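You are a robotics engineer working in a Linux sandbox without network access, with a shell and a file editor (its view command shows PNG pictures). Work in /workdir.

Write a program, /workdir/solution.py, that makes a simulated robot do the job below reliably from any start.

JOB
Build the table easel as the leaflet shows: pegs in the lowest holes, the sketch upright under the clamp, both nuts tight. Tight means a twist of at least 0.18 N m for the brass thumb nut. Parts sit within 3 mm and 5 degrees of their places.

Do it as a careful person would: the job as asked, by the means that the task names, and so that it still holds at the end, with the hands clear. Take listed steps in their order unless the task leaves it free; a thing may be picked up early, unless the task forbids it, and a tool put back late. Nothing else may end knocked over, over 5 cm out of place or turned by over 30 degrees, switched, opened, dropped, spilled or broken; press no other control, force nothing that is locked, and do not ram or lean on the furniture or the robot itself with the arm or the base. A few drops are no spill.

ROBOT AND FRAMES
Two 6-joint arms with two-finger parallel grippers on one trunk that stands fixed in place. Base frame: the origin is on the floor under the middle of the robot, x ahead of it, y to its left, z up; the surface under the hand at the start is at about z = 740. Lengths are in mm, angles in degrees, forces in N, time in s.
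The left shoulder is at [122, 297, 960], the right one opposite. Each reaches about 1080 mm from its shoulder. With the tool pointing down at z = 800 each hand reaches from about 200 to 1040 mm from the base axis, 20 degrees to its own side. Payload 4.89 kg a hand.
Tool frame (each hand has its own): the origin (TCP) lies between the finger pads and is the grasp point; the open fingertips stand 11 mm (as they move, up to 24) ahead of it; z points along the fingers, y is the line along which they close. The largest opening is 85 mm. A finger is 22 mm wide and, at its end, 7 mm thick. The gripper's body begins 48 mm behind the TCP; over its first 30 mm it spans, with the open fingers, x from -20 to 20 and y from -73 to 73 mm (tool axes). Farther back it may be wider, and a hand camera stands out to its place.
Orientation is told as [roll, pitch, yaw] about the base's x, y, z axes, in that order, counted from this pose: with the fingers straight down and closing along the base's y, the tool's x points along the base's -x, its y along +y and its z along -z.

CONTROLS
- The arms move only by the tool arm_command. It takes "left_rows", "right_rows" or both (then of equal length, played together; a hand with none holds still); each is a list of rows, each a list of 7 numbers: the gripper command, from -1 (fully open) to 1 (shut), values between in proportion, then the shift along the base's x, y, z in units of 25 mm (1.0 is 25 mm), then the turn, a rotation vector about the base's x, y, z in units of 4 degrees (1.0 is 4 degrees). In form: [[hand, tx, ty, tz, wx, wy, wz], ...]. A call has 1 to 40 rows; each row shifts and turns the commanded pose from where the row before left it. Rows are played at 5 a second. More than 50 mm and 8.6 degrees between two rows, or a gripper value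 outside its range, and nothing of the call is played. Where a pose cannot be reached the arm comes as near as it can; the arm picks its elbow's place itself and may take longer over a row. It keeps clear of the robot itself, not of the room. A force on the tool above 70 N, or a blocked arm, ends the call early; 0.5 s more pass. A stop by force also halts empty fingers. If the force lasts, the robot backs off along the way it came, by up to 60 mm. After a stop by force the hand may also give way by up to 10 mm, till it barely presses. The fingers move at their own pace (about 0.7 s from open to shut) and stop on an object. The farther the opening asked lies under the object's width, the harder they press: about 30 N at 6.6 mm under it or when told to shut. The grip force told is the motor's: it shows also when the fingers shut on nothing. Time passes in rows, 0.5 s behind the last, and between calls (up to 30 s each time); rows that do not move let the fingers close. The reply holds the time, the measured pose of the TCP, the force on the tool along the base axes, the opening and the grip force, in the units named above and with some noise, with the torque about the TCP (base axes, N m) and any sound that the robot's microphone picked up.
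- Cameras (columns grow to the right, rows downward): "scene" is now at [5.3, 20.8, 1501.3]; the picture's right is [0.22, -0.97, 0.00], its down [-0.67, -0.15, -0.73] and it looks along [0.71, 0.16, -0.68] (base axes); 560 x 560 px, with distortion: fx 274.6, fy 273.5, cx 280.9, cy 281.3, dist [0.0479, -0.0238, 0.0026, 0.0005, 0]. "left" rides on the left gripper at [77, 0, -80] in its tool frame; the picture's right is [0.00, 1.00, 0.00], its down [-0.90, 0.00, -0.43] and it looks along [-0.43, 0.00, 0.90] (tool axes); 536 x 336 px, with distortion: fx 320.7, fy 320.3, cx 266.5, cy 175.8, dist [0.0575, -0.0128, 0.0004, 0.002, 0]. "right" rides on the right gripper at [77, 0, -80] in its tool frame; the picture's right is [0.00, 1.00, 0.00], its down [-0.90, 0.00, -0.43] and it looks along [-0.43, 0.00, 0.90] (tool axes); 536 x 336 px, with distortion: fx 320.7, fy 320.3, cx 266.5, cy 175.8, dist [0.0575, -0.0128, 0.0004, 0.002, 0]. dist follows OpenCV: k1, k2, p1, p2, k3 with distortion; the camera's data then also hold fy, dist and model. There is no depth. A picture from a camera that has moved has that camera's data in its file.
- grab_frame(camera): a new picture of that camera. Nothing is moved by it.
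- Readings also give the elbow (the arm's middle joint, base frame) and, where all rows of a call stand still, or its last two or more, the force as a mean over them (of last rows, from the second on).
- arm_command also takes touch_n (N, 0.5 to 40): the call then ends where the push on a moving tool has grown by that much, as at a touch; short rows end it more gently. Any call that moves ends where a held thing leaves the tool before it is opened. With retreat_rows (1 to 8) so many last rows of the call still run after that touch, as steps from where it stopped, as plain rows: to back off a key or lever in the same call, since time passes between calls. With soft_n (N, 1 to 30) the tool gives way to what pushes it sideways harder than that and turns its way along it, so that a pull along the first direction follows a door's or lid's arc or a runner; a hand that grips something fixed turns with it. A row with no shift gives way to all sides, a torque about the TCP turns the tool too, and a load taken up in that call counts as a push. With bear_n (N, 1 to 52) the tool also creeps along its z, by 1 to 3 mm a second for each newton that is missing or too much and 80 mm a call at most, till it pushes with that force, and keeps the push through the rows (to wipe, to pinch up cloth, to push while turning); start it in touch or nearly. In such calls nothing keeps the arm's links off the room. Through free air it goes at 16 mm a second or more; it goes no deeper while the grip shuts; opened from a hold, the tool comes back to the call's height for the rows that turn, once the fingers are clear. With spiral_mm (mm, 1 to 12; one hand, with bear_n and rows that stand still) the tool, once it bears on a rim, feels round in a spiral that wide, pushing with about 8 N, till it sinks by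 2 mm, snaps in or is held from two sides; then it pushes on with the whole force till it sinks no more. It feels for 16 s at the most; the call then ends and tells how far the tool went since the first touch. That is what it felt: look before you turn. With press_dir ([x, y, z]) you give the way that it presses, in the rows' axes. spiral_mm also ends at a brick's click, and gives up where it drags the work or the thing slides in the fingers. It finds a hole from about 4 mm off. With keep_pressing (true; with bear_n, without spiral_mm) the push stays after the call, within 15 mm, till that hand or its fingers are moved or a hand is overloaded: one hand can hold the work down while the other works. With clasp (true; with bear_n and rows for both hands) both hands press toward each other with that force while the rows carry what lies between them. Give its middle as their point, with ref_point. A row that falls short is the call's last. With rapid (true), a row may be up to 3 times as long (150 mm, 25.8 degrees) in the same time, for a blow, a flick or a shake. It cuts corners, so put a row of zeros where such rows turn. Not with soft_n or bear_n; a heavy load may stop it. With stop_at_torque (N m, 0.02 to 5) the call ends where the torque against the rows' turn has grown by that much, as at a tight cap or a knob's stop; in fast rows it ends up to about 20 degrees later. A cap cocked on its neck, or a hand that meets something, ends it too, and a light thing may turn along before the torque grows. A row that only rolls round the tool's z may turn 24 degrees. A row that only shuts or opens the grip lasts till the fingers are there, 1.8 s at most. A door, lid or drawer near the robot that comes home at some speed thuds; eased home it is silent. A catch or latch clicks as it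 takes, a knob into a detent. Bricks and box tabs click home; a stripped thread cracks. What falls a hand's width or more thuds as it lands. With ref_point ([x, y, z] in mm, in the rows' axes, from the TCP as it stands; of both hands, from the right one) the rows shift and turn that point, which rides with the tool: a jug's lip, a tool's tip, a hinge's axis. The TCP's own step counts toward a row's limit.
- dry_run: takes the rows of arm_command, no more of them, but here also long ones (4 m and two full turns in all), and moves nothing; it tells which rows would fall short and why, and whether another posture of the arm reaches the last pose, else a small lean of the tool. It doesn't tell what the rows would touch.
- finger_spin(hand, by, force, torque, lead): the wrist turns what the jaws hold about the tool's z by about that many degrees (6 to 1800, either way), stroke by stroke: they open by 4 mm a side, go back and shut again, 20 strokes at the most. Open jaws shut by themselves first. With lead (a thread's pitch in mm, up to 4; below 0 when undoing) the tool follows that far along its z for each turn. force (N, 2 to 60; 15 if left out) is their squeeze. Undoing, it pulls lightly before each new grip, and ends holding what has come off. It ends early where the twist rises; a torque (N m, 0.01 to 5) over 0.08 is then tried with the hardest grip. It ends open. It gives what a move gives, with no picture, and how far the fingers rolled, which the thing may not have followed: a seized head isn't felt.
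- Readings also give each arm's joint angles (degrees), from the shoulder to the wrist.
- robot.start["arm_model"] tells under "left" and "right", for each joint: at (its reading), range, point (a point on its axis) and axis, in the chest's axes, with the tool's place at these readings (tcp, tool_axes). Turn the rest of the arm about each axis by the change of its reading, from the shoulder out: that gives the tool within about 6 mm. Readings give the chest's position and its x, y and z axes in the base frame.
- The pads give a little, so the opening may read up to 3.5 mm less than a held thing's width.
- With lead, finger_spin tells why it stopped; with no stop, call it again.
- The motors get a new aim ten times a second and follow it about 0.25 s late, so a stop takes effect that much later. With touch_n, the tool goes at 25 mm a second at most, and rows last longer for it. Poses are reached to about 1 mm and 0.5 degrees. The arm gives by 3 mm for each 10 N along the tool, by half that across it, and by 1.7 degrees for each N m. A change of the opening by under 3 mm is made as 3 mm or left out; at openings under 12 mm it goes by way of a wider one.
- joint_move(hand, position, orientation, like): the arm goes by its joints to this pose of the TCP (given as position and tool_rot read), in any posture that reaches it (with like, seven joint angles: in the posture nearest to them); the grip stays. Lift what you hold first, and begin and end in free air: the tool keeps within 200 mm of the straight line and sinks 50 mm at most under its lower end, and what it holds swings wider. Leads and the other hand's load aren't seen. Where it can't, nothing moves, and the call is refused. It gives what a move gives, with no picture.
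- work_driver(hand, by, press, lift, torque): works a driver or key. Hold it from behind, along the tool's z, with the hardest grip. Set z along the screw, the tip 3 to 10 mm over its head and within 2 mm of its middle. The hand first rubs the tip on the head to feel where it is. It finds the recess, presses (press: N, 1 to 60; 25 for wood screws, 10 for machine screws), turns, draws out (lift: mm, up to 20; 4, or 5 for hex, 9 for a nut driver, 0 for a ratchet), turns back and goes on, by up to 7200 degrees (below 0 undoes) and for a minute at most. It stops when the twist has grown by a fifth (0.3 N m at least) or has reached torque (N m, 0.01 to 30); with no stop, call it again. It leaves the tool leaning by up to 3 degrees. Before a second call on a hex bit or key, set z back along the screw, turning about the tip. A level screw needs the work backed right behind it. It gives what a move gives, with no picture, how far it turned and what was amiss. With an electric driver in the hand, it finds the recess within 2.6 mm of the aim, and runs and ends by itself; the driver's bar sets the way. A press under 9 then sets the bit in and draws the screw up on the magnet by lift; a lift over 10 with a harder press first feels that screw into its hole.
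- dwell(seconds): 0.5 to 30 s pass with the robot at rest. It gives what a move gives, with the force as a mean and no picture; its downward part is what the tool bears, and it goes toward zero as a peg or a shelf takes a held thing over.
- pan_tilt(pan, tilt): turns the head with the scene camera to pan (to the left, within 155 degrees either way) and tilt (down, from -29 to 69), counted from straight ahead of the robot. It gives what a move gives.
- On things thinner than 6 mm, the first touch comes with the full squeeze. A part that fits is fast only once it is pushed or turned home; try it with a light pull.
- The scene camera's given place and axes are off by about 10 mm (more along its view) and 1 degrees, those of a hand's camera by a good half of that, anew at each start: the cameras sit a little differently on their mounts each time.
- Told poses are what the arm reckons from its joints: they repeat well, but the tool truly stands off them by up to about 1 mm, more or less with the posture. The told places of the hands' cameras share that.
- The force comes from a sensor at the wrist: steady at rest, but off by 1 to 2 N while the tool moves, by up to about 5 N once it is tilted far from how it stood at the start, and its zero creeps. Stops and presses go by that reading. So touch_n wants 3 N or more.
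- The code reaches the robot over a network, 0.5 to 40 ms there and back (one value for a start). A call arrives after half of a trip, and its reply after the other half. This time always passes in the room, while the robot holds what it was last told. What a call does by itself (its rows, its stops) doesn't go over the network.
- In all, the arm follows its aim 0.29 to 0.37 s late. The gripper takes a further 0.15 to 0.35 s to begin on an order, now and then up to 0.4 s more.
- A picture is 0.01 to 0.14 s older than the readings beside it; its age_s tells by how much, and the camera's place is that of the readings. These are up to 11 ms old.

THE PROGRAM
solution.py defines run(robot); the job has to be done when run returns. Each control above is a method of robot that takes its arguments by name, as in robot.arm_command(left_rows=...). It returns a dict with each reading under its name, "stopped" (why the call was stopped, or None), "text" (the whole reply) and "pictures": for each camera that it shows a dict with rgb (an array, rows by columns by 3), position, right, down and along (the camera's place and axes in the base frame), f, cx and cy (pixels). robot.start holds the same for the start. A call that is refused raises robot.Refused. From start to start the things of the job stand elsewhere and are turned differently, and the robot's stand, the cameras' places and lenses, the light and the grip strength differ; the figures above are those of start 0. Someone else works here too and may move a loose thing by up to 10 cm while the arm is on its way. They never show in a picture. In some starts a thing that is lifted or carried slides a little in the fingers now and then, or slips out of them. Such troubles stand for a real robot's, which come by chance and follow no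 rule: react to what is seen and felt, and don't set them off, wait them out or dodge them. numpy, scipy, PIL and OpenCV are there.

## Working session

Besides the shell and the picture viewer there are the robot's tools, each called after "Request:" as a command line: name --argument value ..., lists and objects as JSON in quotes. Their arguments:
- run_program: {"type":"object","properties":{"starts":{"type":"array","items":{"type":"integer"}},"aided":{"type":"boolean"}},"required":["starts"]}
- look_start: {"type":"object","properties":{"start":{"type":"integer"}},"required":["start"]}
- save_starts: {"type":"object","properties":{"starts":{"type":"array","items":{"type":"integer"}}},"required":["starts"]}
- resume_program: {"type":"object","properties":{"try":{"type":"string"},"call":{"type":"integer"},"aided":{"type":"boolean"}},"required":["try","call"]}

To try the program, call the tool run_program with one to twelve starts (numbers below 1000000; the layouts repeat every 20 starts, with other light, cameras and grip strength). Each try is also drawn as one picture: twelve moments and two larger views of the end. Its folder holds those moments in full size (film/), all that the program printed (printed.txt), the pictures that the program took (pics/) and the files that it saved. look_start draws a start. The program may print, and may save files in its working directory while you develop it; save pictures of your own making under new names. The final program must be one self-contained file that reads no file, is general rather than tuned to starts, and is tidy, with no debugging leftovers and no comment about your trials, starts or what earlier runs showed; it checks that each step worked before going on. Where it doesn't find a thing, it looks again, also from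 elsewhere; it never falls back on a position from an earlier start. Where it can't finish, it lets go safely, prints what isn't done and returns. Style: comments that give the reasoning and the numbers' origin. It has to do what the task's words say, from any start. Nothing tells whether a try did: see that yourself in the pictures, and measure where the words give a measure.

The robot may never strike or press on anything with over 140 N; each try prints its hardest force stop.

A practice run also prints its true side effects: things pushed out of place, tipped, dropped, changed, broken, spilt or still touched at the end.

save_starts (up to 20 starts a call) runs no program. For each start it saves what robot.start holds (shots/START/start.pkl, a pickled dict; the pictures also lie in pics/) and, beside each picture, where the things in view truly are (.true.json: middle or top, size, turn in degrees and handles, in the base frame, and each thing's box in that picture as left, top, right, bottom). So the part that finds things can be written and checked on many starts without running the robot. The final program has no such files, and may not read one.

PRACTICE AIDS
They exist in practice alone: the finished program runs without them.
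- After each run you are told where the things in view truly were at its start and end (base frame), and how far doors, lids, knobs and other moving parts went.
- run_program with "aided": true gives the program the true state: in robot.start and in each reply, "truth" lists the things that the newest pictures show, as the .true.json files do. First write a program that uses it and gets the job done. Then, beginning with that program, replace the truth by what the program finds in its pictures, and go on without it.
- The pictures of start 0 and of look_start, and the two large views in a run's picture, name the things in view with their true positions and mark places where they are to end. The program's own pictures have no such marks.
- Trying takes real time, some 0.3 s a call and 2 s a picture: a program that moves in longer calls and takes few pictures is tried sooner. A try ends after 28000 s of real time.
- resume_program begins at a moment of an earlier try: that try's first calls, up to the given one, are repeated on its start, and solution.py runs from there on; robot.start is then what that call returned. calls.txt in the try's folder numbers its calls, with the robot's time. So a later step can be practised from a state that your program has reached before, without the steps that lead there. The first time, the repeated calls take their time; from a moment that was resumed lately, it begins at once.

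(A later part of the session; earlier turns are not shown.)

```bash
cd /workdir/dev && cat p6_room.py p7_sight.py
```

```text
# ---------------------------------------------------------------------------
# What stands where, and ways for an arm between those things.
# ---------------------------------------------------------------------------
class Thing:
    def __init__(self, kind, pose, shape=None):
        self.kind, self.pose = kind, pose
        self.shape = shape or SHAPES[kind]
        self.held = None        # its pose in the tool frame while it is carried
        self.place = None       # its pose in the base's frame once it is built in

    def solids(self):
        return placed(self.shape, self.pose)

    def hull(self):
        """Points on its solids' edges, in its own frame, at most 15 mm apart."""
        points = []
        for pose, half in self.shape.solids:
            grid = [np.linspace(-h, h, 2 + int(h / 7.5)) for h in half]
            cloud = np.array(list(itertools.product(*grid)))
            points.append(apply(pose, cloud[(np.abs(cloud) > half - 1e-6).sum(1) >= 2]))
        return np.vstack(points)


class Obstacles:
    """Boxes and the table top, for measuring how near an arm comes to them."""

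    def __init__(self, solids, table):
        solids = solids or [(shift(), np.zeros(3))]
        self.back = np.array([inv(pose) for pose, _ in solids])
        self.half = np.array([half for _, half in solids])
        self.table = table

    def distance(self, balls):
        local = np.einsum("mij,nj->nmi", self.back[:, :3, :3], balls[:, :3]) + self.back[:, :3, 3]
        out = np.abs(local) - self.half
        signed = np.linalg.norm(np.maximum(out, 0), axis=2) + np.minimum(out.max(2), 0)
        return (signed.min(1) - balls[:, 3]).min()

    def height(self, balls):
        return (balls[:, 2] - balls[:, 3]).min() - self.table


class Room:
    def __init__(self, robot):
        self.arms = [Arm(robot, "left"), Arm(robot, "right")]
        self.table = 740.0      # as the task tells it, until the cameras have measured it
        self.things = []

    def other(self, arm):
        return self.arms[arm is self.arms[0]]

    def solids(self, but=()):
        return [s for t in self.things if t not in but and t.held is None for s in t.solids()]

    def obstacles(self, arm, but=(), beside=True):
        solids = self.solids(but)
        other = self.other(arm)
        posture = other.posture(other.pose)
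        if beside and posture:
            balls = other.balls(other.pose, other.width, posture[1])
            solids += [(shift(*b[:3]), np.full(3, b[3] + 10)) for b in balls if b[3] > 19]
        return Obstacles(solids, self.table)

    def room_along(self, arm, poses, obstacles, width=None, load=None, table=True, enough=-np.inf):
        """The least clearance along the poses; -inf where the arm cannot follow them.
        load: points that ride along, in the tool frame."""
        least, last = np.inf, None
        for T in poses:
            posture = arm.posture(T)
            if posture is None or arm.slack(posture[0]) < 3:
                return -np.inf
            if last is not None and np.abs(posture[0] - last).max() > 60:     # across a joint's stop
                return -np.inf
            last = posture[0]
            balls = arm.balls(T, max(arm.width, arm.opening) if width is None else width, posture[1])
            if load is not None:
                balls = np.vstack([balls, np.c_[apply(T, load), np.zeros(len(load))]])
            least = min(least, obstacles.distance(balls), obstacles.height(balls) if table else np.inf)
            if least < enough:
                break
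        return least

    def route(self, arm, goal, but=(), start=None):
        """Poses that lead to the goal clear of everything: straight if that is free, else
        lifted, else by way of the open air in front of the arm's shoulder."""
        start = arm.aim if start is None else start
        obstacles = self.obstacles(arm, but)
        load = None if arm.load is None else apply(arm.load.held, arm.load.hull())
        ends = [self.room_along(arm, [T], obstacles, load=load) for T in (start, goal)]
        if ends[1] < 0:
            return None

        def raised(T):
            return [moved(T, (0, 0, dz)) for dz in (0, 60, 130, 210, 300) if dz == 0 or T[2, 3] + dz < self.table + 520]

        hubs = [None]
        for x, y, z in ((520, 250, 400), (520, 0, 420), (480, 380, 250), (650, 250, 480), (400, 200, 300)):
            for T in (start, goal, DOWN):
                hubs.append(T.copy())
                hubs[-1][:3, 3] = x, arm.sign * y, self.table + z
        ways = [[T for T in (start, a, hub, b, goal) if T is not None]
                for a in raised(start) for b in raised(goal) for hub in hubs]
        ways.sort(key=lambda w: np.linalg.norm(np.diff([T[:3, 3] for T in w], axis=0), axis=1).sum() + 150 * len(w))
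        legs = {}

        def leg(A, B, margin):
            """25 mm is kept in the open; next to an end, nearly what the end itself has."""
            for T, room in zip((start, goal), ends):
                if np.allclose(A, T) or np.allclose(B, T):
                    margin = min(margin, room - 2)
            key = A.tobytes(), B.tobytes(), margin
            if key not in legs:
                legs[key] = [] if np.allclose(A, B) else None
                for spin in (0, 1, -1) if legs[key] is None else ():
                    poses = between(A, B, 20, 6, spin)
                    if self.room_along(arm, [A] + poses, obstacles, load=load, enough=margin) >= margin:
                        legs[key] = between(A, B, 40, 8, spin)
                        break
            return legs[key]

        for margin in (25, 10):
            for way in ways:
                poses = []
                for A, B in zip(way, way[1:]):
                    part = leg(A, B, margin)
                    if part is None:
                        break
                    poses += part + part[-1:]       # a row's rest keeps the corner from being cut
                else:
                    return poses or [goal]
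        return None

    def travel(self, arm, goal, but=()):
        poses = self.route(arm, goal, but)
        if poses is None:
            raise Trouble("no free way for the %s arm" % arm.side)
        stopped = arm.play(poses)
        if stopped:
            raise Trouble("the %s arm stopped on its way: %s" % (arm.side, stopped))


# ---------------------------------------------------------------------------
# Finding things: by colour in a plan of the table, then exactly by their edges.
# ---------------------------------------------------------------------------
TEAL, GREY, WOOD, DARK, BRASS, UNKNOWN = range(6)
ON_TABLE = (10, 10, 0.7, 1e-3, 1e-3, 5)     # how far a resting thing's pose may be off: mm, degrees

# Kind: colour, the heights it may lie at, and the ways it can rest. The first of each is
# how the kit is laid out; the others count once the thing has fallen or is missed.
# Big things come first, as what they cover is left out of the search for the next.
LOOKS = {
    "base": (WOOD, [0], [shift()]),
    "leaflet": (GREY, [0], [shift()]),
    "canvas": (GREY, [8, 0], [shift(), rx(90), rx(-90)]),
    "block": (DARK, [0], [shift()]),
    "ledge": (WOOD, [0], [shift(), rx(173), rx(90), rx(-90)]),
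    "clamp": (WOOD, [0], [shift(), FLIP, rx(90), rx(-90)]),
    "upright": (WOOD, [0], [ry(90) @ rz(90), ry(90)]),
    "rail": (WOOD, [0], [shift(), rx(90)]),
    "cup": (GREY, [0], [shift(), FLIP, ry(90)]),
    "nut": (BRASS, [20, 0], [shift(), FLIP]),
    "washer": (BRASS, [28, 19, 0], [shift()]),
    "peg": (DARK, [0, 18], [shift(), ry(90)]),
}


def colours(view):
    """Each pixel's colour class. Against the table top, the first two tints are about
    (0.32, 0) for white and steel, (0.52, -0.33) for beech, (0.56, -0.22) for walnut and
    (0.58, -0.8) for brass; beech is lighter than the table and walnut darker."""
    red, blue, light = np.moveaxis(view.tints() - view.arm.teal, 2, 0)
    warm = (red > 0.2) & (blue < -0.22 * red)
    return np.select([view.blind, warm & (blue < -0.55), warm & (light > -0.15), warm, red > 0.18],
                     [UNKNOWN, BRASS, WOOD, DARK, GREY], TEAL).astype(np.uint8)


def share(traces):
    """The share of the edge points that have a step within a pixel."""
    miss = np.concatenate([t.miss for t in traces])
    return (np.abs(miss) < 1).sum() / (len(miss) + 3)


def fit(views, shape, pose, pivot, sigma, screens=(), reaches=(8, 4, 2.5), groups=None):
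    """Move a shape onto its edges, along and about the pivot's axes."""
    def at(x):
        return pivot @ twist(x) @ inv(pivot) @ pose

    x, _, traces = adjust([(v, shape, screens, groups) for v in views],
                          lambda x: [inv(v.pose) @ at(x) for v in views], sigma, reaches)
    return at(x), share(traces)


def sketch_seen(views, pose):
    """From -1 to 1: whether the canvas's front shows the yellow lemons over the blue band.
    Its edges look the same from all sides, so this tells its front and its top."""
    votes = []
    for view in views:
        if unit(apply(inv(pose), view.pose[:3, 3]))[1] < -0.2:
            blue = view.tints()[..., 1] - view.arm.teal[1]
            for xs, z, low, high in (((-35, -20, 15, 30), 52, -9, -0.4), ((-80, -70, 70, 80), 9, 0.15, 9)):
                uv = view.project(apply(pose, [(x, -8, z) for x in xs]))
                votes += [low < blue[int(v), int(u)] < high for u, v in uv[view.shows(uv)]]
    return (2 * sum(votes) - len(votes)) / (len(votes) + 2)


def figure(kind, rest):
    """A resting thing from above: its pose under the middle of its biggest solid's top,
    and that top's length, width and height."""
    if kind == "leaflet":       # it slopes, so only the strip along its foot is at one height
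        return shift(0, -20, 0), 425, 40, 10
    solids = placed(SHAPES[kind], rest)
    floor = min(corners(*s)[:, 2].min() for s in solids)
    points = corners(*max(solids, key=lambda s: round(np.prod(s[1]))))
    length, width = np.ptp(points[:, :2], axis=0)
    if kind in ROUND and abs(rest[2, 2]) > 0.9:     # from the inscribed square to one of equal area
        length = width = 1.26 * width
    return moved(rest, [*-points[:, :2].mean(0), -floor]), length, width, points[:, 2].max() - floor


class Plan:
    """The table from above, pieced together from several views."""
    CELL = 2.0
    XS, YS = np.arange(300, 1260, CELL), np.arange(-760, 840, CELL)

    def __init__(self, views, table):
        self.views, self.table = views, table
        self.labels = [colours(v) for v in views]
        # The table top is the hull of the biggest teal patch; all beside it is left out.
        patches, n = ndimage.label(ndimage.binary_opening(self.layer({TEAL: 1}, 0) > 0.5, iterations=3))
        if not n:
            raise Trouble("the table is not in view")
        cells = np.argwhere(patches == 1 + np.bincount(patches.ravel())[1:].argmax())
        self.top = cv2.convexHull(cells.astype(np.int32))[:, 0] * self.CELL + [self.XS[0], self.YS[0]]
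        for view, label in zip(views, self.labels):
            hits = view.at_height(np.indices(label.shape[::-1]).T, table)
            label[(inset(self.top, hits[:, :2]) < 0).reshape(label.shape)] = UNKNOWN

    def layer(self, worth, height):
        """For each cell at that height, the mean worth of the colours that the views show."""
        worth = np.array([worth.get(colour, 0) for colour in range(UNKNOWN + 1)], np.float32)
        coarse = [axis.reshape(-1, 8).mean(1) for axis in (self.XS, self.YS)]
        grid = np.stack(np.meshgrid(*coarse, self.table + height, indexing="ij"), -1).reshape(-1, 3)
        votes, seen = 0.0, 0.0
        for view, label in zip(self.views, self.labels):
            uv = view.project(grid).astype(np.float32).reshape(len(coarse[0]), -1, 2)
            cells = cv2.remap(label, cv2.resize(uv, (len(self.YS), len(self.XS))), None, cv2.INTER_NEAREST,
                              borderValue=UNKNOWN)
            votes, seen = votes + worth[cells], seen + (cells != UNKNOWN)
        return (votes / (seen + 0.2)).astype(np.float32)

    def search(self, colour, length, width, height):
        """Up to four places where a patch of that colour and size stands out from a 6 mm band
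        round it, each with a score that is 1 for a full patch on the bare table."""
        layer = self.layer({TEAL: -0.5, DARK: -0.5 * (colour == BRASS), colour: 0.5}, height)
        space = min(2 + 0.1 * width, 8)
        sizes = [tuple(int((s + 2 * g) / self.CELL) | 1 for s in (width, length)) for g in (0, space, space + 6)]
        areas = np.prod(sizes, axis=1).astype(np.float32)
        side = int(np.hypot(*layer.shape))
        peaks = []
        for yaw in np.arange(0, 180, 4) if length > 1.3 * width else [0]:
            M = cv2.getRotationMatrix2D((layer.shape[1] / 2, layer.shape[0] / 2), -yaw, 1)
            M[:, 2] += (side - np.array(layer.shape[::-1])) / 2
            turned = cv2.warpAffine(layer, M, (side, side))
            inner, middle, outer = (cv2.boxFilter(turned, -1, s, normalize=False) for s in sizes)
            scores = inner / areas[0] - (outer - middle) / (areas[2] - areas[1])
            for _ in range(4):
                _, score, _, at = cv2.minMaxLoc(scores)
                cv2.circle(scores, at, sizes[1][0], -1, -1)
                j, i = cv2.invertAffineTransform(M) @ [*at, 1]
                peaks.append((score, shift(self.XS[0] + i * self.CELL, self.YS[0] + j * self.CELL, self.table) @ rz(yaw)))
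        peaks.sort(key=lambda peak: -peak[0])
        kept = []
        for score, place in peaks:
            if score > max(0.12, 0.75 * peaks[0][0]) and all(gap(place, other)[0] > 0.5 * length for _, other in kept):
                kept.append((score, place))
        return kept[:4]

    def candidates(self, kind, anywhere):
        """Likely poses of a thing: the patch's score and place, and the pose under it."""
        colour, heights, rests = LOOKS[kind]
        for lift, rest in itertools.product(*([heights, rests] if anywhere else [heights[:1], rests[:1]])):
            under, length, width, height = figure(kind, rest)
            for score, place in self.search(colour, length, width, lift + height):
                for yaw in (0, 180) if length > 1.3 * width else [0]:
                    yield score, place @ rz(yaw) @ shift(0, 0, lift), under

    def find(self, kind, screens, anywhere=False):
        """The best candidate's merit, from 0 to 1, and its pose."""
        best = 0, None
        for score, place, under in self.candidates(kind, anywhere):
            pose, edges = fit(self.views, SHAPES[kind], place @ under, place, ON_TABLE, screens)
            merit = np.sqrt(score * edges) + (0.2 * sketch_seen(self.views, pose) if kind == "canvas" else 0)
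            best = max(best, (merit, pose), key=lambda found: found[0])
        return best

    def strike_out(self, thing):
        """Leave out of further searches what a found thing accounts for."""
        for view, label in zip(self.views, self.labels):
            own = True if thing.kind in ("leaflet", "canvas", "holder", "cup") else label == LOOKS[thing.kind][0]
            label[view.covered(thing.solids(), 3) & own] = UNKNOWN


def inset(polygon, points):
    """How far each point lies inside a convex polygon that runs anticlockwise."""
    inward = unit(np.roll(polygon, -1, 0) - polygon)[:, ::-1] * [-1, 1]
    return (points @ inward.T - (polygon * inward).sum(1)).min(1)


def calibrate(arm, views, base, screens=()):
    """Measure the camera's mount and the base's pose together from views of the base, and
    in a second round also from the finger pads, which tie the camera to the TCP. Each view
    may be off by the arm's own error: 0.5 mm and 0.1 degrees. Returns the base's pose and
    the share of its edges that were met."""
    for reaches in ((20, 14, 8, 4, 2.5), (5, 2.5, 2.5)):
        pads = [copy.copy(v) for v in views if len(reaches) == 3]
        for view in pads:
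            view.blind = np.zeros_like(view.blind)

        def base_at(x):
            return base @ shift(*x[6:9]) @ rz(x[9])

        def poses(x):
            camera = arm.mount @ twist(x[:6])
            return [inv(v.tool @ twist(slip) @ camera) @ base_at(x)
                    for v, slip in zip(views, x[10:].reshape(-1, 6))] + [inv(camera)] * len(pads)

        sightings = [(v, SHAPES["base"], screens, None) for v in views]
        sightings += [(v, pad_shape(v.width), (), None) for v in pads]
        sigma = [5, 5, 8, 0.8, 0.8, 0.8, 10, 10, 1.5, 3] + [0.5, 0.5, 0.5, 0.1, 0.1, 0.1] * len(views)
        x, _, traces = adjust(sightings, poses, sigma, reaches)
        base, arm.mount = base_at(x), arm.mount @ twist(x[:6])
        for view in views:
            view.hang()
    return base, share(traces[:len(views)]), share(traces[len(views):])
```

```bash
cd /workdir/dev && cat x_common.py x2.py x3.py x4.py x5.py offline.py t_find.py layouts.py
```

```text
import pickle
np.set_printoptions(precision=2,suppress=True,linewidth=170)
def draw(v,items,s=2):
    im=cv2.resize(v.rgb[:,:,::-1],None,fx=s,fy=s,interpolation=cv2.INTER_CUBIC)
    for sh,T in items:
        t=Trace(v,sh,inv(v.pose)@T,[b for s2,T2 in items if T2 is not T for b in placed(s2,T2)]).search(2.5); m=t.match(np.zeros(len(t.uv)),1)[0]
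        for p,mm in zip(t.uv,m): cv2.circle(im,tuple((((p+.5)*s-.5)*16).round().astype(int)),14,(0,255,0) if abs(mm)<.7 else (255,0,0) if abs(mm)<2 else (0,0,255),-1,cv2.LINE_AA,4)
    return im
def fit1(views,shape,pose,frame,sigma,screens=(),reaches=(8,4,2.5)):
    at=lambda x: frame@twist(x)@inv(frame)@pose
    x,cov,tr=adjust([(v,shape,screens,None) for v in views],lambda x:[inv(v.pose)@at(x) for v in views],sigma,reaches)
    m=np.concatenate([t.miss for t in tr]); print('   fit',x,'sd',np.sqrt(np.diag(cov)),'n',len(m),'ok %.2f'%(abs(m)<1).mean())
    return at(x)
FLAT=[10,10,.7,1e-3,1e-3,5]
def show(a,t=''): print(t,'t',a.reply['time_s'],a.pose[:3,3],'F',a.force,'T',a.torque,'w',a.width,a.squeeze,a.reply['stopped'],[l for l in a.reply['text'].split('\n') if not l.startswith(('left_','right_','chest','head','time_s','left joints','right joints'))])
def snap(a,name,items=()):
    v=a.look(); cv2.imwrite(name+'.png',draw(v,items)); return v
def via(a,T,z=1050):
    A=a.aim.copy();A[2,3]=max(z,A[2,3]);B=T.copy();B[2,3]=max(z,B[2,3])
    a.play(between(a.aim,A,45)+between(A,B,45)+between(B,T,45))
def P(p,rpy): return shift(*p)@rz(rpy[2])@ry(rpy[1])@rx(rpy[0])@DOWN
def axes(z,x,p):
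    T=shift(*p); z=unit(z);x=unit(x); T[:3,:3]=np.array([x,np.cross(z,x),z]).T; return T
FIXL=CAMERA@twist([0.35,2.58,-10.01,0.18,0.11,0.08])
def lookat(a,target,R,dist):
    T=R.copy(); T[:3,3]=0; C=T@CAMERA
    T[:3,3]=np.array(target)-C[:3,2]*dist-C[:3,3]; return T
def calib(a,base,screens,Ts):
    V=[]
    for T in Ts: via(a,T,0); V.append(a.look())
    at=lambda x: base@twist(np.r_[x[6:9],0,0,x[9]])
    x,cov,tr=adjust([(v,SHAPES['base'],screens,None) for v in V],lambda x:[inv(v.told@twist(x[:6]))@at(x) for v in V],[6,6,8,1,1,1,10,10,2,3],(20,14,8,4,2.5))
    print('calib',x,np.sqrt(np.diag(cov)),[round((abs(t.miss)<1).mean(),2) for t in tr]); a.mount=twist(x[:6]); return at(x)
def creep(a,goal,H,hs,limit=22,sign=1):
    for h in hs:
        st=a.line(goal@shift(0,0,h)@inv(H),rest=2); f=goal[:3,:3].T@a.force
        print(h,untwist(inv(goal)@a.pose@H),f,a.torque,st or '',[l for l in a.reply['text'].split('\n') if not l.startswith(('left','right','chest','head','time_s'))] or '')
        if f[2]>limit or st: break
    return h
def room34(robot):
    W=Room(robot); W.arms[0].mount=FIXL
    def add(k,T,sh=None): t=Thing(k,T,sh); W.things.append(t); return t
    W.base=add('base',shift(649.93,87.17,740)@rz(-92.42))
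    W.ups=[add('upright',W.base.pose@FEET@shift(s*SPAN)) for s in (1,-1)]
    W.pegs=[add('peg',shift(813,-24,740)),add('peg',shift(866,-50,740))]
    W.ledge=add('ledge',shift(590,346,740)@rz(-88.2)@shift(0,9,0))
    W.clamp=add('clamp',shift(675,341,746)@rz(-99.7)@shift(0,9,0))
    W.rail=add('rail',shift(761,340,740)@rz(-96.6))
    W.canvas=add('canvas',shift(666,-290,748)@rz(-109))
    W.block=add('block',shift(520,-293,740)@rz(-93.2))
    W.cup=add('cup',shift(472,29,740))
    W.washers=[add('washer',shift(500,-222,768)),add('washer',shift(497,-277,768))]
    W.nuts=[add('nut',shift(489,-351,760)),add('nut',shift(545,-354,760))]
    add('leaflet',shift(916,231,873)@rz(-95)@rx(-32)@shift(0,0,-156),plain_shape((425,6,312)))
    return W
def grab(a,t): a.load=t; t.held=inv(a.pose)@t.pose
def drop(a): a.load.pose=a.pose@a.load.held; a.load.held=None; a.load=None
import copy
def calib2(W,a,specs,save=None):
    base=W.base.pose; scr=W.solids([W.base]); c=apply(base,(0,0,30)); V=[]
    for o,d,w in specs:
        a.opening=w
        try: W.travel(a,lookat(a,c,P((0,0,0),o),d)); V.append(a.look())
        except Trouble as e: print(o,e)
    if save: pickle.dump([{k:q for k,q in v.__dict__.items() if k!='tones'} for v in V],open(save,'wb'))
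    n=len(V); at=lambda x: base@twist(np.r_[x[6:9],0,0,x[9]])
    M=a.mount
    for rnd in (0,1):
        U=[copy.copy(v) for v in V] if rnd else []
        for u in U: u.blind=np.zeros_like(u.blind)
        x,cov,tr=adjust([(v,SHAPES['base'],scr,None) for v in V]+[(u,pad_shape(u.width),(),None) for u in U],
            lambda x:[inv(v.tool@twist(x[10+6*i:16+6*i])@CAMERA@M@twist(x[:6]))@at(x) for i,v in enumerate(V)]+[inv(CAMERA@M@twist(x[:6]))]*len(U),
            [6,6,8,1,1,1,10,10,2,3]+[.5,.5,.5,.1,.1,.1]*n,(4,2.5,2.5) if rnd else (20,14,8,4,2.5))
        M=M@twist(x[:6]); base=at(x)
        for v in V: v.pose=v.told@M; a.width,w=v.width,a.width; a.mask_fingers(v); a.width=w
        print('calib',untwist(M),untwist(base)[[0,1,2,5]],np.sqrt(np.diag(cov))[:6],np.array([(abs(t.miss)<1).mean() for t in tr]))
    a.mount=M; return base
FIXR=CAMERA@twist([-2.99,0.84,5.0,-0.72,-0.1,0.08])
def settle(a,T,n=3,tol=0.35,rest=1):
    aim=T.copy()
    for i in range(n):
        a.line(aim,rest=rest); e=T[:3,3]-a.pose[:3,3]
        if np.linalg.norm(e)<tol: break
        aim=moved(aim,e)
    return aim[:3,3]-T[:3,3]
def run(robot):
    W=room34(robot); L,R=W.arms
    US=SHAPES['upright']; PS=SHAPES['peg']
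    base=calib2(W,R,[((0,0,0),400,85),((0,-25,70),330,60),((0,-30,0),280,85),((0,-10,-45),360,60),((0,10,-90),400,85)],'calR.pkl')
    ups=[base@FEET@shift(s*SPAN) for s in (1,-1)]
    G=shift(0,0,48)@DOWN
    for k,peg in enumerate(W.pegs[:1]):
        R.opening=36
        obs=W.obstacles(R,[peg])
        sc={y:W.room_along(R,[peg.pose@rz(y)@G@shift(0,0,-d) for d in (50,25,0)],obs,36,table=False) for y in range(0,360,20)}
        print({y:round(v) for y,v in sc.items() if v>-1e9}); yaw=max(sc,key=sc.get)
        Pg=peg.pose@rz(yaw); Pg[2,3]=base[2,3]
        W.travel(R,Pg@G@shift(0,0,-50))
        v=R.look(); Pg=fit1([v],PS,Pg,Pg,[5,5,.3,1e-3,1e-3,1e-3]); cv2.imwrite(f'b{k}_pre.png',draw(v,[(PS,Pg)]))
        R.line(Pg@G); R.jaws(0); show(R,'shut'); peg.pose=Pg; grab(R,peg); H=peg.held; print(untwist(inv(H)@inv(G)))
        R.line(moved(R.aim,(0,0,60)))
        v=R.look(); H=inv(R.pose)@fit1([v],PS,R.pose@H,R.pose@shift(0,0,12),[2,1,2,.5,3,.5]); cv2.imwrite(f'b{k}_lift.png',draw(v,[(PS,R.pose@H)]))
        U=ups[k]; goal=U@shift(0,8,LOW_HOLE)@rx(90)
        obs=W.obstacles(R,[peg])
        sc={y:W.room_along(R,[goal@rz(y)@shift(0,0,d)@inv(H) for d in (60,25,0)],obs,14) for y in range(0,360,20)}
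        print({y:round(v) for y,v in sc.items() if v>-1e9}); roll=90 if R.posture(goal@rz(90)@inv(H)) else 270
        goal=goal@rz(roll)
        W.travel(R,goal@shift(0,0,50)@inv(H)); R.line(goal@shift(0,0,26)@inv(H))
        v=R.look(); U=fit1([v],US,U,U,[1,1,2,1,1,1],placed(PS,R.pose@H)+placed(SHAPES['base'],base))
        H=inv(R.pose)@fit1([v],PS,R.pose@H,R.pose@shift(0,0,12),[2,1,2,.5,3,.5])
        cv2.imwrite(f'b{k}_front.png',draw(v,[(PS,R.pose@H),(US,U),(SHAPES['base'],base)]))
        goal=U@shift(0,8,LOW_HOLE)@rx(90)@rz(roll)
        h=creep(R,goal,H,(20,18,16,14,12,10,8,6,4),20)
        snap(R,f'b{k}_in',[(PS,R.pose@H),(US,U),(SHAPES['base'],base)])
        print(R.reply['text'])
def run(robot):
    W=room34(robot); L,R=W.arms; R.mount=FIXR
    US=SHAPES['upright']; PS=SHAPES['peg']
    base=shift(650.21,86.48,741.75)@rz(-92.45)
    ups=[base@FEET@shift(s*SPAN) for s in (-1,1)]
    G=shift(0,0,42)@DOWN@ry(-22)@shift(0,0,-8)
    W.travel(L,lookat(L,apply(ups[0],(0,-20,LOW_HOLE)),P((0,0,0),(0,-40,-92)),220))
    for k,peg in enumerate(W.pegs[:1]):
        R.opening=36
        obs=W.obstacles(R,[peg])
        sc={y:W.room_along(R,[peg.pose@rz(y)@G@shift(0,0,-d) for d in (50,25,0)],obs,36,table=False) for y in range(0,360,20)}
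        yaw=max(sc,key=sc.get)
        Pg=peg.pose@rz(yaw); Pg[2,3]=base[2,3]
        W.travel(R,Pg@G@shift(0,0,-50))
        v=R.look(); Pg=fit1([v],PS,Pg,Pg,[5,5,.3,1e-3,1e-3,1e-3]); cv2.imwrite(f'b{k}_pre.png',draw(v,[(PS,Pg)]))
        settle(R,Pg@G); v2=R.look(); Pg=fit1([v,v2],PS,Pg,Pg,[5,5,1,1e-3,1e-3,1e-3]); cv2.imwrite(f'b{k}_pre2.png',draw(v2,[(PS,Pg)]))
        R.jaws(0); show(R,'shut'); peg.pose=Pg; grab(R,peg); H=peg.held; print(untwist(inv(H)@inv(G)))
        v3=R.look()
        R.line(moved(R.aim,(0,0,60)))
        v4=R.look(); H=inv(R.pose)@fit1([v4],PS,R.pose@H,R.pose@shift(0,0,12),[1,1,1,.3,.3,.3]); cv2.imwrite(f'b{k}_lift.png',draw(v4,[(PS,R.pose@H)]))
        U=ups[k]; goal=U@shift(0,8,LOW_HOLE)@rx(90)
        roll=max((90,270),key=lambda r:-(goal@rz(r)@inv(H))[2,2]); goal=goal@rz(roll)
        W.travel(R,goal@shift(0,0,50)@inv(H)); R.line(goal@shift(0,0,22)@inv(H))
        v5=v=R.look(); U=fit1([v],US,U,U,[1,1,2,.5,.5,.5],placed(PS,R.pose@H)+placed(SHAPES['base'],base))
        H=inv(R.pose)@fit1([v],PS,R.pose@H,R.pose@shift(0,0,12),[1,1,1,.3,.3,.3])
        cv2.imwrite(f'b{k}_front.png',draw(v,[(PS,R.pose@H),(US,U),(SHAPES['base'],base)]))
        pickle.dump([{k:q for k,q in v.__dict__.items() if k!='tones'} for v in (v2,v3,v4,v5)],open('pegviews.pkl','wb'))
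        snap(L,f'b{k}_side0')
        goal=U@shift(0,8,LOW_HOLE)@rx(90)@rz(roll)
        print('goal',untwist(goal).tolist(),'H',untwist(H).tolist())
        off=settle(R,goal@shift(0,0,18)@inv(H),rest=3); f0=R.force; t0=R.torque; print('off',off)
        for h in (17,16,15,14,13,12,11,10,8,6,4,2,0,-2):
            R.line(moved(goal@shift(0,0,h)@inv(H),off),rest=3); f=goal[:3,:3].T@(R.force-f0)
            print(h,untwist(inv(goal)@R.pose@H),f,goal[:3,:3].T@(R.torque-t0),R.reply['left_contact_force'])
            if h in (10,4,-2):
                v=snap(L,f'b{k}_side{h}'); fit1([v],SHAPES['base'],W.base.pose,W.base.pose,[5,5,2,1,1,3],W.solids([W.base]))
        snap(R,f'b{k}_in',[(PS,R.pose@H),(US,U),(SHAPES['base'],base)])
def run(robot):
    W=room34(robot); L,R=W.arms; R.mount=FIXR; R.opening=0
    goal=twist([695.8226779963314, 143.82834431137942, 827.6681680639535, -114.0288535351821, 2.2337115193238866, 136.68152341445673])
    H=twist([15.666008137631934, 0.03695324794321664, 48.19785115172819, 0.187932000699514, -158.08489074034705, 0.3171113181352957])
    def go(d):
        T=R.aim.copy(); T[:3,3]+=goal[:3,:3]@d; R.line(T,rest=3)
        print(d,untwist(inv(goal)@R.pose@H)[:3],goal[:3,:3].T@np.array(R.reply['right_mean force']))
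    go([0,0,0]); go([0,0,1.5])
    for d in ([-.7,0,0],[-.7,0,0],[.7,0,0],[0,.7,0],[0,0,2],[0,0,2],[0,0,2],[0,0,2],[0,0,2],[0,0,-2],[0,0,-2],[0,0,-2],[0,0,-2],[0,0,-2],[0,0,-2],[0,0,-2],[0,0,-2],[0,0,-2]): go(d)
    v=L.look(); fit1([v],SHAPES['base'],W.base.pose,W.base.pose,[5,5,2,1,1,3],W.solids([W.base]))
    for d in [[0,0,2]]*1: go(d)
    R.jaws(30); go([0,0,0]); go([0,0,30]); snap(R,'out')
SURVEY=[(500,420,540,18,0,85),(690,400,520,0,0,50),(780,440,450,5,-75,85),(660,90,490,0,0,85),(480,70,520,18,0,50),(600,40,450,5,70,85)]
def survey_pose(a,x,y,h,pitch,yaw):
    T=rz(a.sign*yaw)@ry(pitch)@DOWN
    return moved(T,np.array([x,a.sign*y,740+h])-(T@CAMERA)[:3,3])
def run(robot):
    W=Room(robot); V=[]
    W.things.append(Thing('x',shift(1100,0,740),plain_shape((640,1600,275))))
    W.things.append(Thing('x',shift(600,0,740),plain_shape((400,1600,140))))
    L,R=W.arms
    W.travel(R,shift(480,-450,1150)@DOWN)
    for a in (L,R):
        for x,y,h,p,yaw,w in SURVEY:
            a.opening=w
            try: W.travel(a,survey_pose(a,x,y,h,p,yaw)); v=a.look(); v.side=a.side; V.append(v)
            except Trouble as e: print(a.side,x,y,e)
        if a is L: W.travel(a,shift(480,450,1150)@DOWN)
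    pickle.dump([{k:q for k,q in v.__dict__.items() if k!='tones'} for v in V],open('survey.pkl','wb'))
import pickle,glob,sys,os
class FakeRobot:
    class Refused(Exception): pass
    def __init__(s,n=0): s.start=pickle.load(open(f'/workdir/shots/{n}/start.pkl','rb'))
def load(*extra):
    g={}
    src=''.join(open(p).read() for p in sorted(glob.glob('/workdir/dev/p[0-9]*_*.py')))
    for e in extra: src+='\n\n'+open('/workdir/dev/'+e).read()
    open('/tmp/all_%d.py'%os.getpid(),'w').write(src)
    exec(compile(src,'/tmp/all_%d.py'%os.getpid(),'exec'),g); return g
def views(g,s,W):
    out=[]
    for d in pickle.load(open(glob.glob(f'/workdir/runs/01[45]_start{s}/survey.pkl')[0],'rb')):
        a=W.arms[d['side']=='right']; a.pose,a.width=d['tool'],d['width']
        out.append(g['View'](dict(rgb=d['rgb'],f=d['f'][0],fy=d['f'][1],cx=d['c'][0],cy=d['c'][1],dist=d['dist']),a))
    return out
from offline import *
from layouts import truth
import time
g=load('x_common.py'); globals().update(g)
NAME={'base':'easel base','ledge':'canvas ledge','canvas':'sketched canvas','clamp':'canvas clamp','rail':'top rail','cup':'steel water cup','upright':'easel upright','peg':'ledge peg','washer':'brass washer','nut':'brass thumb nut','block':'small parts block'}
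for s in map(int,sys.argv[1:]):
    t0=time.time(); W=Room(FakeRobot(s)); V=views(g,s,W); tr=truth(s)+[dict(name='ledge peg',centre=c) for c in {4:[(1038,72)],15:[(989,-20)]}.get(s,[])]
    for a in W.arms:
        t=np.vstack([v.tints()[~v.blind] for v in V if v.arm is a]); a.teal=np.median(t[t[:,0]<-.13],0)
    pl=Plan(V,740); c=list(pl.candidates('base',False)); zs=[]; line=''
    res=[]
    for _,place,under in c:
        r=[]
        for a in W.arms:
            a.mount=CAMERA; U=[v for v in V if v.arm is a]; [v.hang() for v in U]
            r.append((*calibrate(a,U,place@under),a.mount))
        res.append(r)
    r=max(res,key=lambda r:r[0][1]+r[1][1]); wrong=min(res,key=lambda r:r[0][1]+r[1][1])
    for a,q,w in zip(W.arms,r,wrong):
        a.mount=q[3]; line+=' [z%.1f %.2f %.2f (%.2f)]'%(q[0][2,3]-740,q[1],q[2],w[1])
    [v.hang() for v in V]; W.table=(r[0][0][2,3]+r[1][0][2,3])/2
    pl=Plan(V,W.table)
    for k in LOOKS:
        for i in range(1+(k in('upright','nut','washer','peg'))):
            m,T=pl.find(k,W.solids())
            if T is None: line+=f' {k}:NONE'; continue
            t=Thing(k,T); W.things.append(t); pl.strike_out(t)
            if k=='canvas': line+=' sk%.2f/%.2f'%(sketch_seen(V,T),sketch_seen(V,T@rz(180))); h=Thing('holder',moved(T,(0,0,-8))); W.things.append(h); pl.strike_out(h)
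            if k=='leaflet': line+=' leaf:%.2f(%d,%d,%d)'%(m,*T[:2,3],heading(T[:3,0])); continue
            c=apply(T,(t.hull().min(0)+t.hull().max(0))/2); o=min((o for o in tr if o['name']==NAME[k]),key=lambda o:np.hypot(*(c[:2]-o['centre'][:2])))
            e=np.hypot(*(c[:2]-o['centre'][:2])); dy=abs(wrap(heading(T[:3,0])-o['yaw'])) if k in('base','ledge','clamp','canvas') else 0
            line+=' %s:%.2f/%.0f%s'%(k[:3],m,e,'!yaw' if dy>3 else '')
    print(s,line,'edge %d'%pl.top[:,0].min(),'%.0fs'%(time.time()-t0))
    pickle.dump(dict(top=pl.top,things=[(t.kind,t.pose) for t in W.things]),open(f'lay{s}.pkl','wb'))
import json,glob,numpy as np
def truth(s):
    out=[]
    for f in glob.glob(f'/workdir/shots/{s}/pics/*.true.json'):
        for t in json.load(open(f))['things']:
            if not any(o['name']==t['name'] and np.allclose(o['centre'],t['centre'],atol=2) for o in out): out.append(t)
    return out
if __name__=='__main__':
    import cv2
    ims=[]
    for s in range(20):
        im=np.full((290,400,3),255,np.uint8); k=1/3
        px=lambda p:(int(200-(p[1]-30)*k),int(280-(p[0]-330)*k))
        for x in range(400,1101,100): cv2.line(im,px((x,-600)),px((x,650)),(225,225,225) if x!=600 else (160,160,160))
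        cv2.line(im,px((300,0)),px((1200,0)),(160,160,160))
        for t in truth(s):
            c=np.array(t['centre'][:2]); a=np.radians(t['yaw']); w,d,h=t['size']
            if t['name']=='easel upright': d=h
            if 'leaflet' in t['name']: d=165
            u=np.array([np.cos(a),np.sin(a)]); v=np.array([-u[1],u[0]])
            col={'easel base':(0,100,200),'steel water cup':(0,0,0),'ledge peg':(0,0,255),'sketched canvas':(200,0,0),'canvas ledge':(0,150,0),'canvas clamp':(150,150,0),'top rail':(150,0,150)}.get(t['name'],(100,100,100))
            cv2.polylines(im,[np.array([px(c+i*u*w/2+j*v*d/2) for i,j in((-1,-1),(1,-1),(1,1),(-1,1))])],True,col,1)
            if t['name'] in('easel base','canvas ledge','canvas clamp','sketched canvas'): cv2.line(im,px(c),px(c-v*(d/2+15)),col,1)
        cv2.putText(im,str(s),(5,20),0,.6,(0,0,0),2); cv2.rectangle(im,(0,0),(399,289),(0,0,0)); ims.append(im)
    cv2.imwrite('/workdir/m0.png',np.vstack([np.hstack(ims[i:i+4]) for i in range(0,20,4)]))
```

View /workdir/start0/pics/000_scene.png

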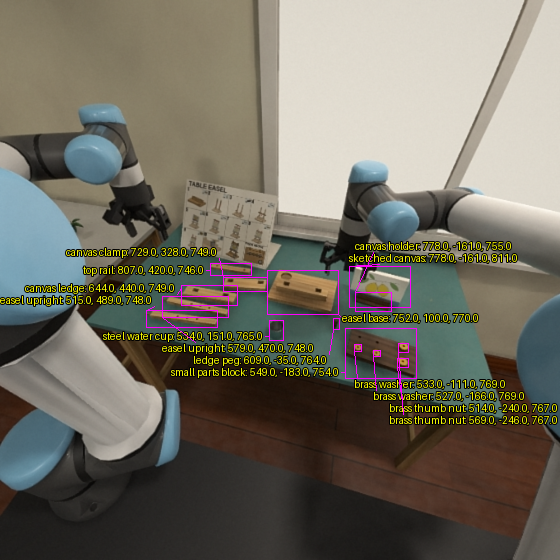

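```bash
cd /workdir && ls; ls runs; ls runs/013_start34; nproc; free -g; cat dev/mont.py
```

```text
dev
m0.png
m1.png
m2.png
pics
runs
shots
solution.py
start0
002_start14
003_start14
004_start34
005_start34
006_start34
007_start34
008_start34
009_start34
010_start34
011_start34
012_start34
013_start34
014_start0
014_start1
014_start2
014_start3
014_start4
014_start5
014_start6
014_start7
014_start8
014_start9
015_start10
015_start11
015_start12
015_start13
015_start14
015_start15
015_start16
015_start17
015_start18
015_start19
calls.txt
film
film.png
out.png
pics
printed.txt
solution.py
2
               total        used        free      shared  buff/cache   available
Mem:               3           0           3           0           0           3
Swap:              0           0           0
import sys,cv2,numpy as np
def mont(files,out,cols=3,scale=1.0,flip=True,crop=None,gain=1.0):
    ims=[]
    for f in files:
        im=cv2.imread(f) if isinstance(f,str) else f
        if flip: im=im[::-1,::-1]
        if crop: im=im[crop[1]:crop[3],crop[0]:crop[2]]
        im=cv2.resize(np.ascontiguousarray(im),None,fx=scale,fy=scale,interpolation=cv2.INTER_CUBIC if scale>=1 else cv2.INTER_AREA)
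        im=np.clip(im*gain,0,255).astype(np.uint8)
        if isinstance(f,str): cv2.putText(im,f.split('/')[-1][:-4],(4,14),0,.5,(0,255,255),1)
        ims.append(im)
    H=max(i.shape[0] for i in ims);W=max(i.shape[1] for i in ims)
    ims=[cv2.copyMakeBorder(i,0,H-i.shape[0],0,W-i.shape[1],0) for i in ims]
    while len(ims)%cols: ims.append(np.zeros_like(ims[0]))
    cv2.imwrite(out,np.vstack([np.hstack(ims[i:i+cols]) for i in range(0,len(ims),cols)]))
```

```bash
cd /workdir/dev && python3 layouts.py && cat x1.py && cat /workdir/runs/013_start34/printed.txt | tail -30
```

```text
def run(robot):
    L,R=Arm(robot,'left'),Arm(robot,'right'); L.mount=FIXL
    R.line(P((480,-450,1100),(0,0,0)),45)
    base=shift(649.93,87.17,740)@rz(-92.42); US=SHAPES['upright']
    a=np.radians(52); s,c=np.sin(a),np.cos(a)
    G=axes((0,c,-s),(0,-s,-c),(0,6.5-23.8*c-11*s,115))
    for k,(U,side) in enumerate([(shift(526,317,748)@rz(-2.75)@rx(-90)@shift(0,0,-128.5),1),(shift(452,242,748)@rz(11)@rx(-90)@shift(0,0,-128.5),-1)]):
        L.opening=45
        via(L,moved(U@G,(0,0,70)),1000)
        v=L.look(); U=fit1([v],US,U,shift(*apply(U,(0,0,120))),FLAT); cv2.imwrite(f'a{k}_pre.png',draw(v,[(US,U)]))
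        L.line(moved(U@G,(0,0,12))); L.line(U@G,touch_n=5); show(L,'down')
        L.jaws(0); show(L,'shut'); H=inv(L.pose)@U
        L.line(moved(L.aim,(0,0,60)),rest=3); show(L,'lifted')
        v=L.look(); H=inv(L.pose)@fit1([v],US,L.pose@H,L.pose,[2,.5,2,.5,3,.5]); cv2.imwrite(f'a{k}_lift.png',draw(v,[(US,L.pose@H)]))
        goal=base@FEET@shift(side*SPAN)
        via(L,goal@shift(0,0,42)@inv(H),1080); L.line(L.aim,rest=2); show(L,'above')
        v=L.look(); H=inv(L.pose)@fit1([v],US,L.pose@H,L.pose,[2,.5,2,.5,3,.5])
        base=fit1([v],SHAPES['base'],base,base,FLAT,placed(US,L.pose@H)); cv2.imwrite(f'a{k}_above.png',draw(v,[(US,L.pose@H),(SHAPES['base'],base)]))
        goal=base@FEET@shift(side*SPAN)
        for h in (34,30,27,24,20,15,10,6,3,0,-2,-4,-6,-8,-10):
            st=L.line(goal@shift(0,0,h)@inv(H),rest=2); f=goal[:3,:3].T@L.force
            print(h,untwist(inv(goal)@L.pose@H),f,L.torque,st,L.reply['text'].split('\n')[-1][:60] if 'head' not in L.reply['text'].split('\n')[-1] else '')
            if f[2]>22 or st: break
        show(L,'in')
        snap(L,f'a{k}_in',[(US,L.pose@H),(SHAPES['base'],base)])
        L.line(goal@shift(0,0,h+5)@inv(H),rest=2); show(L,'relaxed')
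        L.jaws(50); L.line(L.aim@shift(0,0,-60))
        v=L.look(); U=fit1([v],US,goal,goal,[1,1,5,2,2,2]); cv2.imwrite(f'a{k}_out.png',draw(v,[(US,U),(SHAPES['base'],base)]))
    via(L,P((480,450,1100),(0,0,0)),1100)
[0, 0, 0] [-0.63 -1.07 -0.16] [0.29 2.81 6.47]
[0, 0, 1.5] [-0.61 -1.17 -0.05] [0.76 3.5  4.01]
[-0.7, 0, 0] [-0.62 -1.09 -0.15] [0.69 3.43 4.05]
[-0.7, 0, 0] [-0.73 -1.09 -0.11] [2.35 3.31 3.71]
[0.7, 0, 0] [-0.73 -1.09 -0.11] [2.35 3.28 3.65]
[0, 0.7, 0] [-0.63 -0.86 -0.17] [1.33 1.68 3.49]
[0, 0, 2] [-0.47 -0.74  0.72] [2.43 2.34 0.24]
[0, 0, 2] [-0.43 -0.3   1.5 ] [ 1.96  2.64 -3.05]
[0, 0, 2] [-0.33 -0.23  3.23] [ 2.9   1.27 -3.05]
[0, 0, 2] [ 0.04 -0.03  5.29] [ 2.34  1.73 -3.6 ]
[0, 0, 2] [ 0.29 -0.33  7.19] [ 2.81  0.99 -2.99]
[0, 0, -2] [ 0.14 -0.36  7.06] [ 4.29  1.89 -0.47]
[0, 0, -2] [-0.38 -0.43  5.82] [3.26 3.18 2.78]
[0, 0, -2] [-0.49 -0.8   4.  ] [2.92 3.38 4.92]
[0, 0, -2] [-0.74 -0.85  2.62] [2.45 1.9  5.56]
[0, 0, -2] [-1.22 -0.43  0.68] [2.2  1.71 5.16]
[0, 0, -2] [-1.57 -0.51 -0.8 ] [1.2  2.66 6.51]
[0, 0, -2] [-1.74 -0.92 -3.4 ] [1.54 1.61 6.54]
[0, 0, -2] [-2.11 -0.88 -4.86] [1.92 0.96 6.43]
[0, 0, -2] [-2.29 -1.   -7.07] [-0.02  1.88  8.37]
   fit [-1.96  3.68  0.96  0.02 -0.24 -2.53] sd [0.3  0.11 0.22 0.18 0.12 0.1 ] n 389 ok 0.63
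[0, 0, 2] [-2.02 -0.97 -6.74] [1.16 0.69 2.81]
[0, 0, 0] [ 0.06  0.24 -7.07] [3.17 2.16 0.24]
[0, 0, 30] [-0.59  0.17 22.86] [2.93 2.6  0.6 ]
```

View /workdir/m0.png

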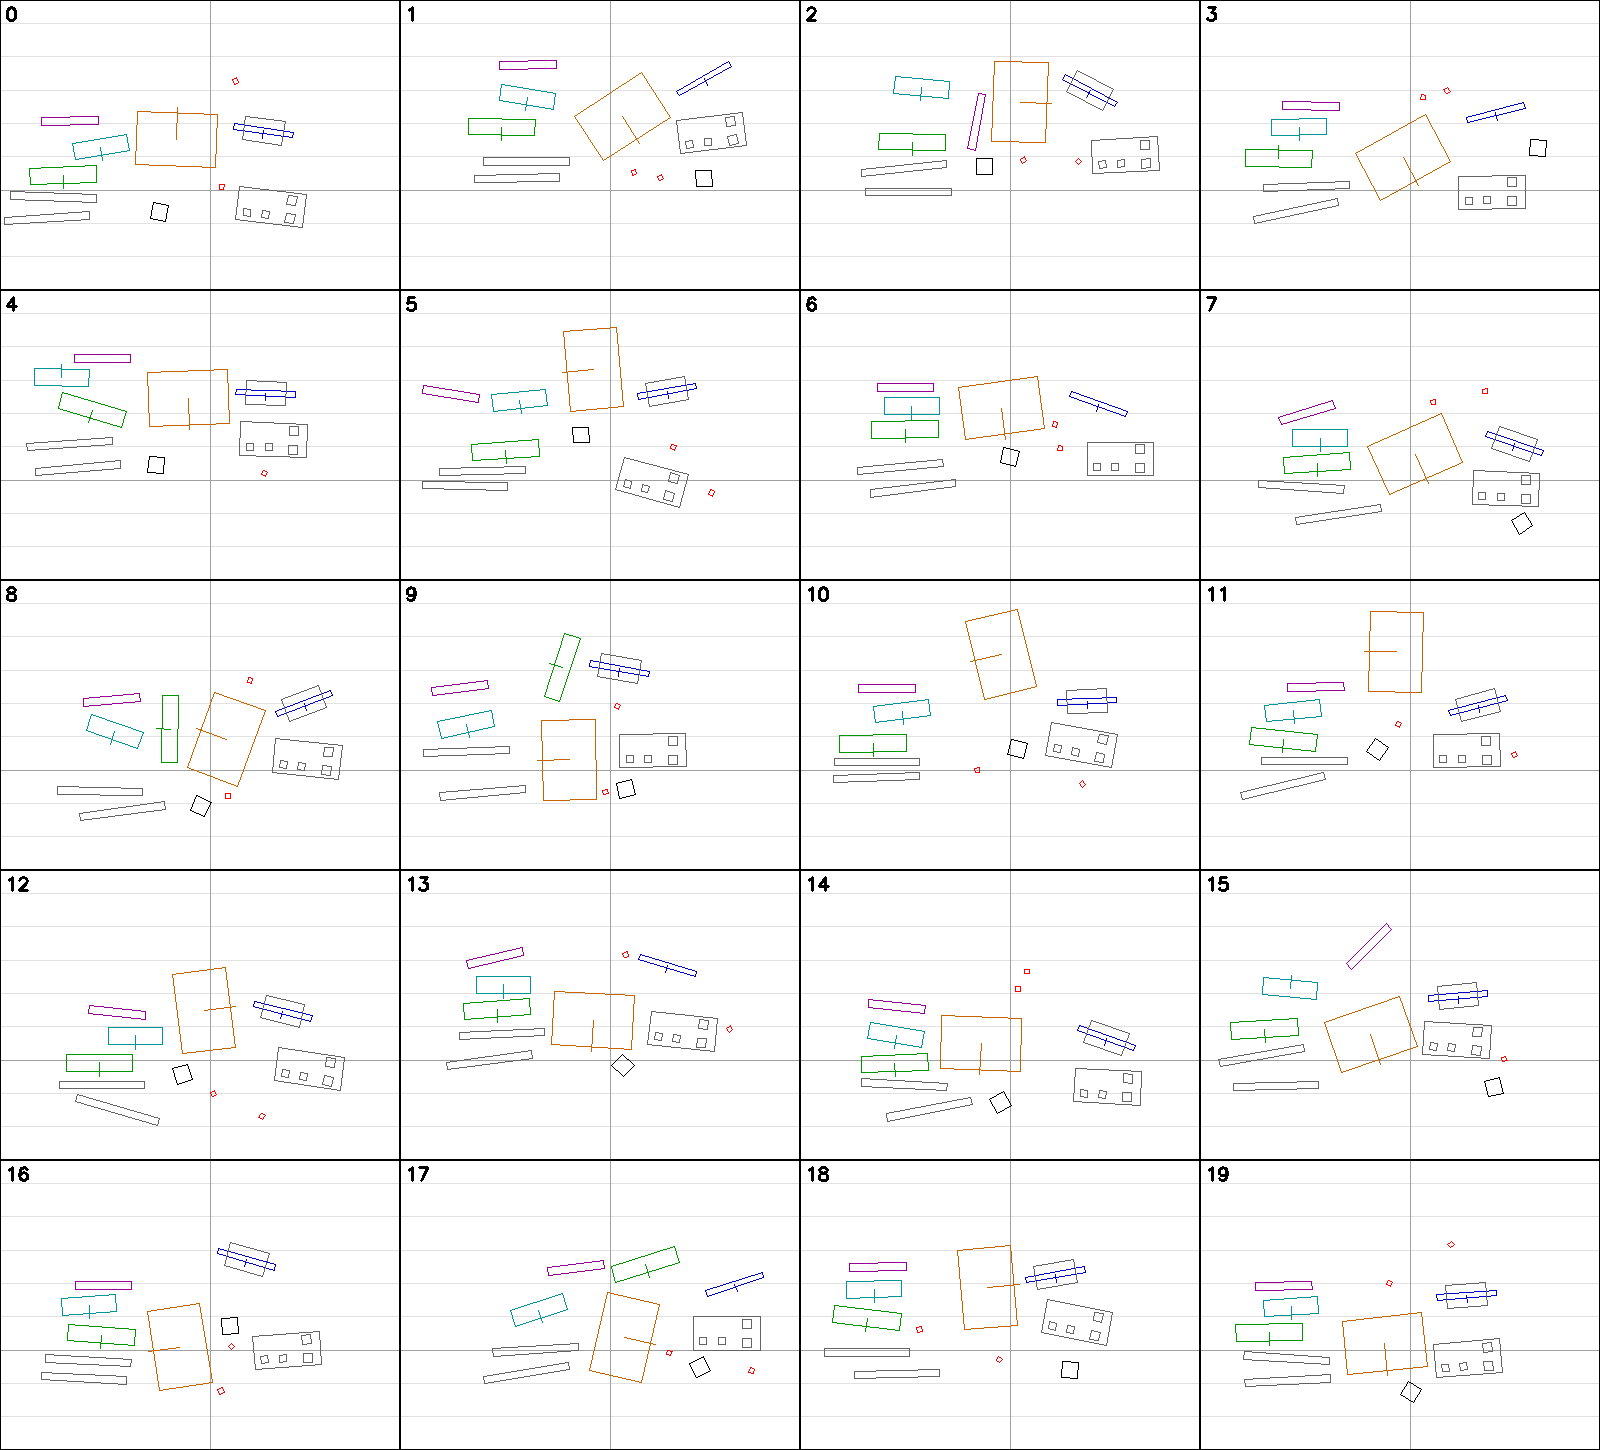

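```bash
cd /workdir/dev && cat t_lab.py && cat > t_brass.py <<'EOF'
from offline import *
g=load('x_common.py'); globals().update(g)
ims=[]
for s in map(int,sys.argv[1:]):
    W=Room(FakeRobot(s)); V=views(g,s,W); lay=pickle.load(open(f'lay{s}.pkl','rb'))
    for a in W.arms:
        t=np.vstack([v.tints()[~v.blind] for v in V if v.arm is a]); a.teal=np.median(t[t[:,0]<-.13],0)
    B=[T for k,T in lay['things'] if k=='block'][0]
    for k,T in lay['things']:
        if k in('nut','washer'): print(s,k,(inv(B)@T)[:3,3])
    row=[]
    for v in V:
        uv=v.project(B[:3,3]+[0,0,20])
        if v.shows(uv,30)[0]:
            pal=np.array([[90,90,0],[200,200,200],[80,160,230],[30,50,90],[0,255,255],[0,0,0]],np.uint8)
            c=lambda im:cv2.resize(cv2.getRectSubPix(im,(170,170),tuple(map(float,uv[0]))),None,fx=1.4,fy=1.4)
            row.append(np.vstack([c(v.rgb[:,:,::-1].copy()),c(pal[colours(v)])]))
    row=(row+[np.zeros_like(row[0])]*5)[:5]; ims.append(np.hstack(row))
cv2.imwrite('/workdir/m0.png',np.vstack(ims))
EOF
python3 t_brass.py 13 18 19
```

```text
from offline import *
from mont import mont
g=load('x_common.py'); globals().update(g)
ims=[]
for spec in sys.argv[1:]:
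    s,i=map(int,spec.split(':')); W=Room(FakeRobot(s)); V=views(g,s,W)
    for a in W.arms:
        t=np.vstack([v.tints()[~v.blind] for v in V if v.arm is a]); a.teal=np.median(t[t[:,0]<-.13],0)
    pal=np.array([(120,130,60),(230,230,230),(80,160,230),(30,30,130),(0,255,255),(0,0,0)],np.uint8)
    im=V[i].rgb[:,:,::-1].copy()
    for k,T in pickle.load(open(f'lay{s}.pkl','rb'))['things']:
        if k in('leaflet','peg','nut','washer'):
            for p in V[i].project(apply(T,Thing(k,T).hull())): cv2.circle(im,tuple(int(c) for c in np.clip(p,-99,999)),1,(255,0,255),-1)
    ims+=[im,pal[colours(V[i])]]
mont(ims,'/workdir/m0.png',4,.8)
13 nut [-60.08  27.75  20.75]
13 nut [-60.05 -28.12  20.32]
13 washer [70.09 24.03 29.03]
13 washer [476.22  -3.98  29.71]
18 nut [-58.79  30.41  21.44]
18 nut [73.91 26.76 22.42]
18 washer [15.87 24.67 30.46]
18 washer [ 310.89 -121.39   29.72]
19 nut [-59.93  27.74  20.59]
19 nut [-59.94 -28.12  20.67]
19 washer [15.11 23.85 29.16]
19 washer [627.8   19.35  30.33]
```

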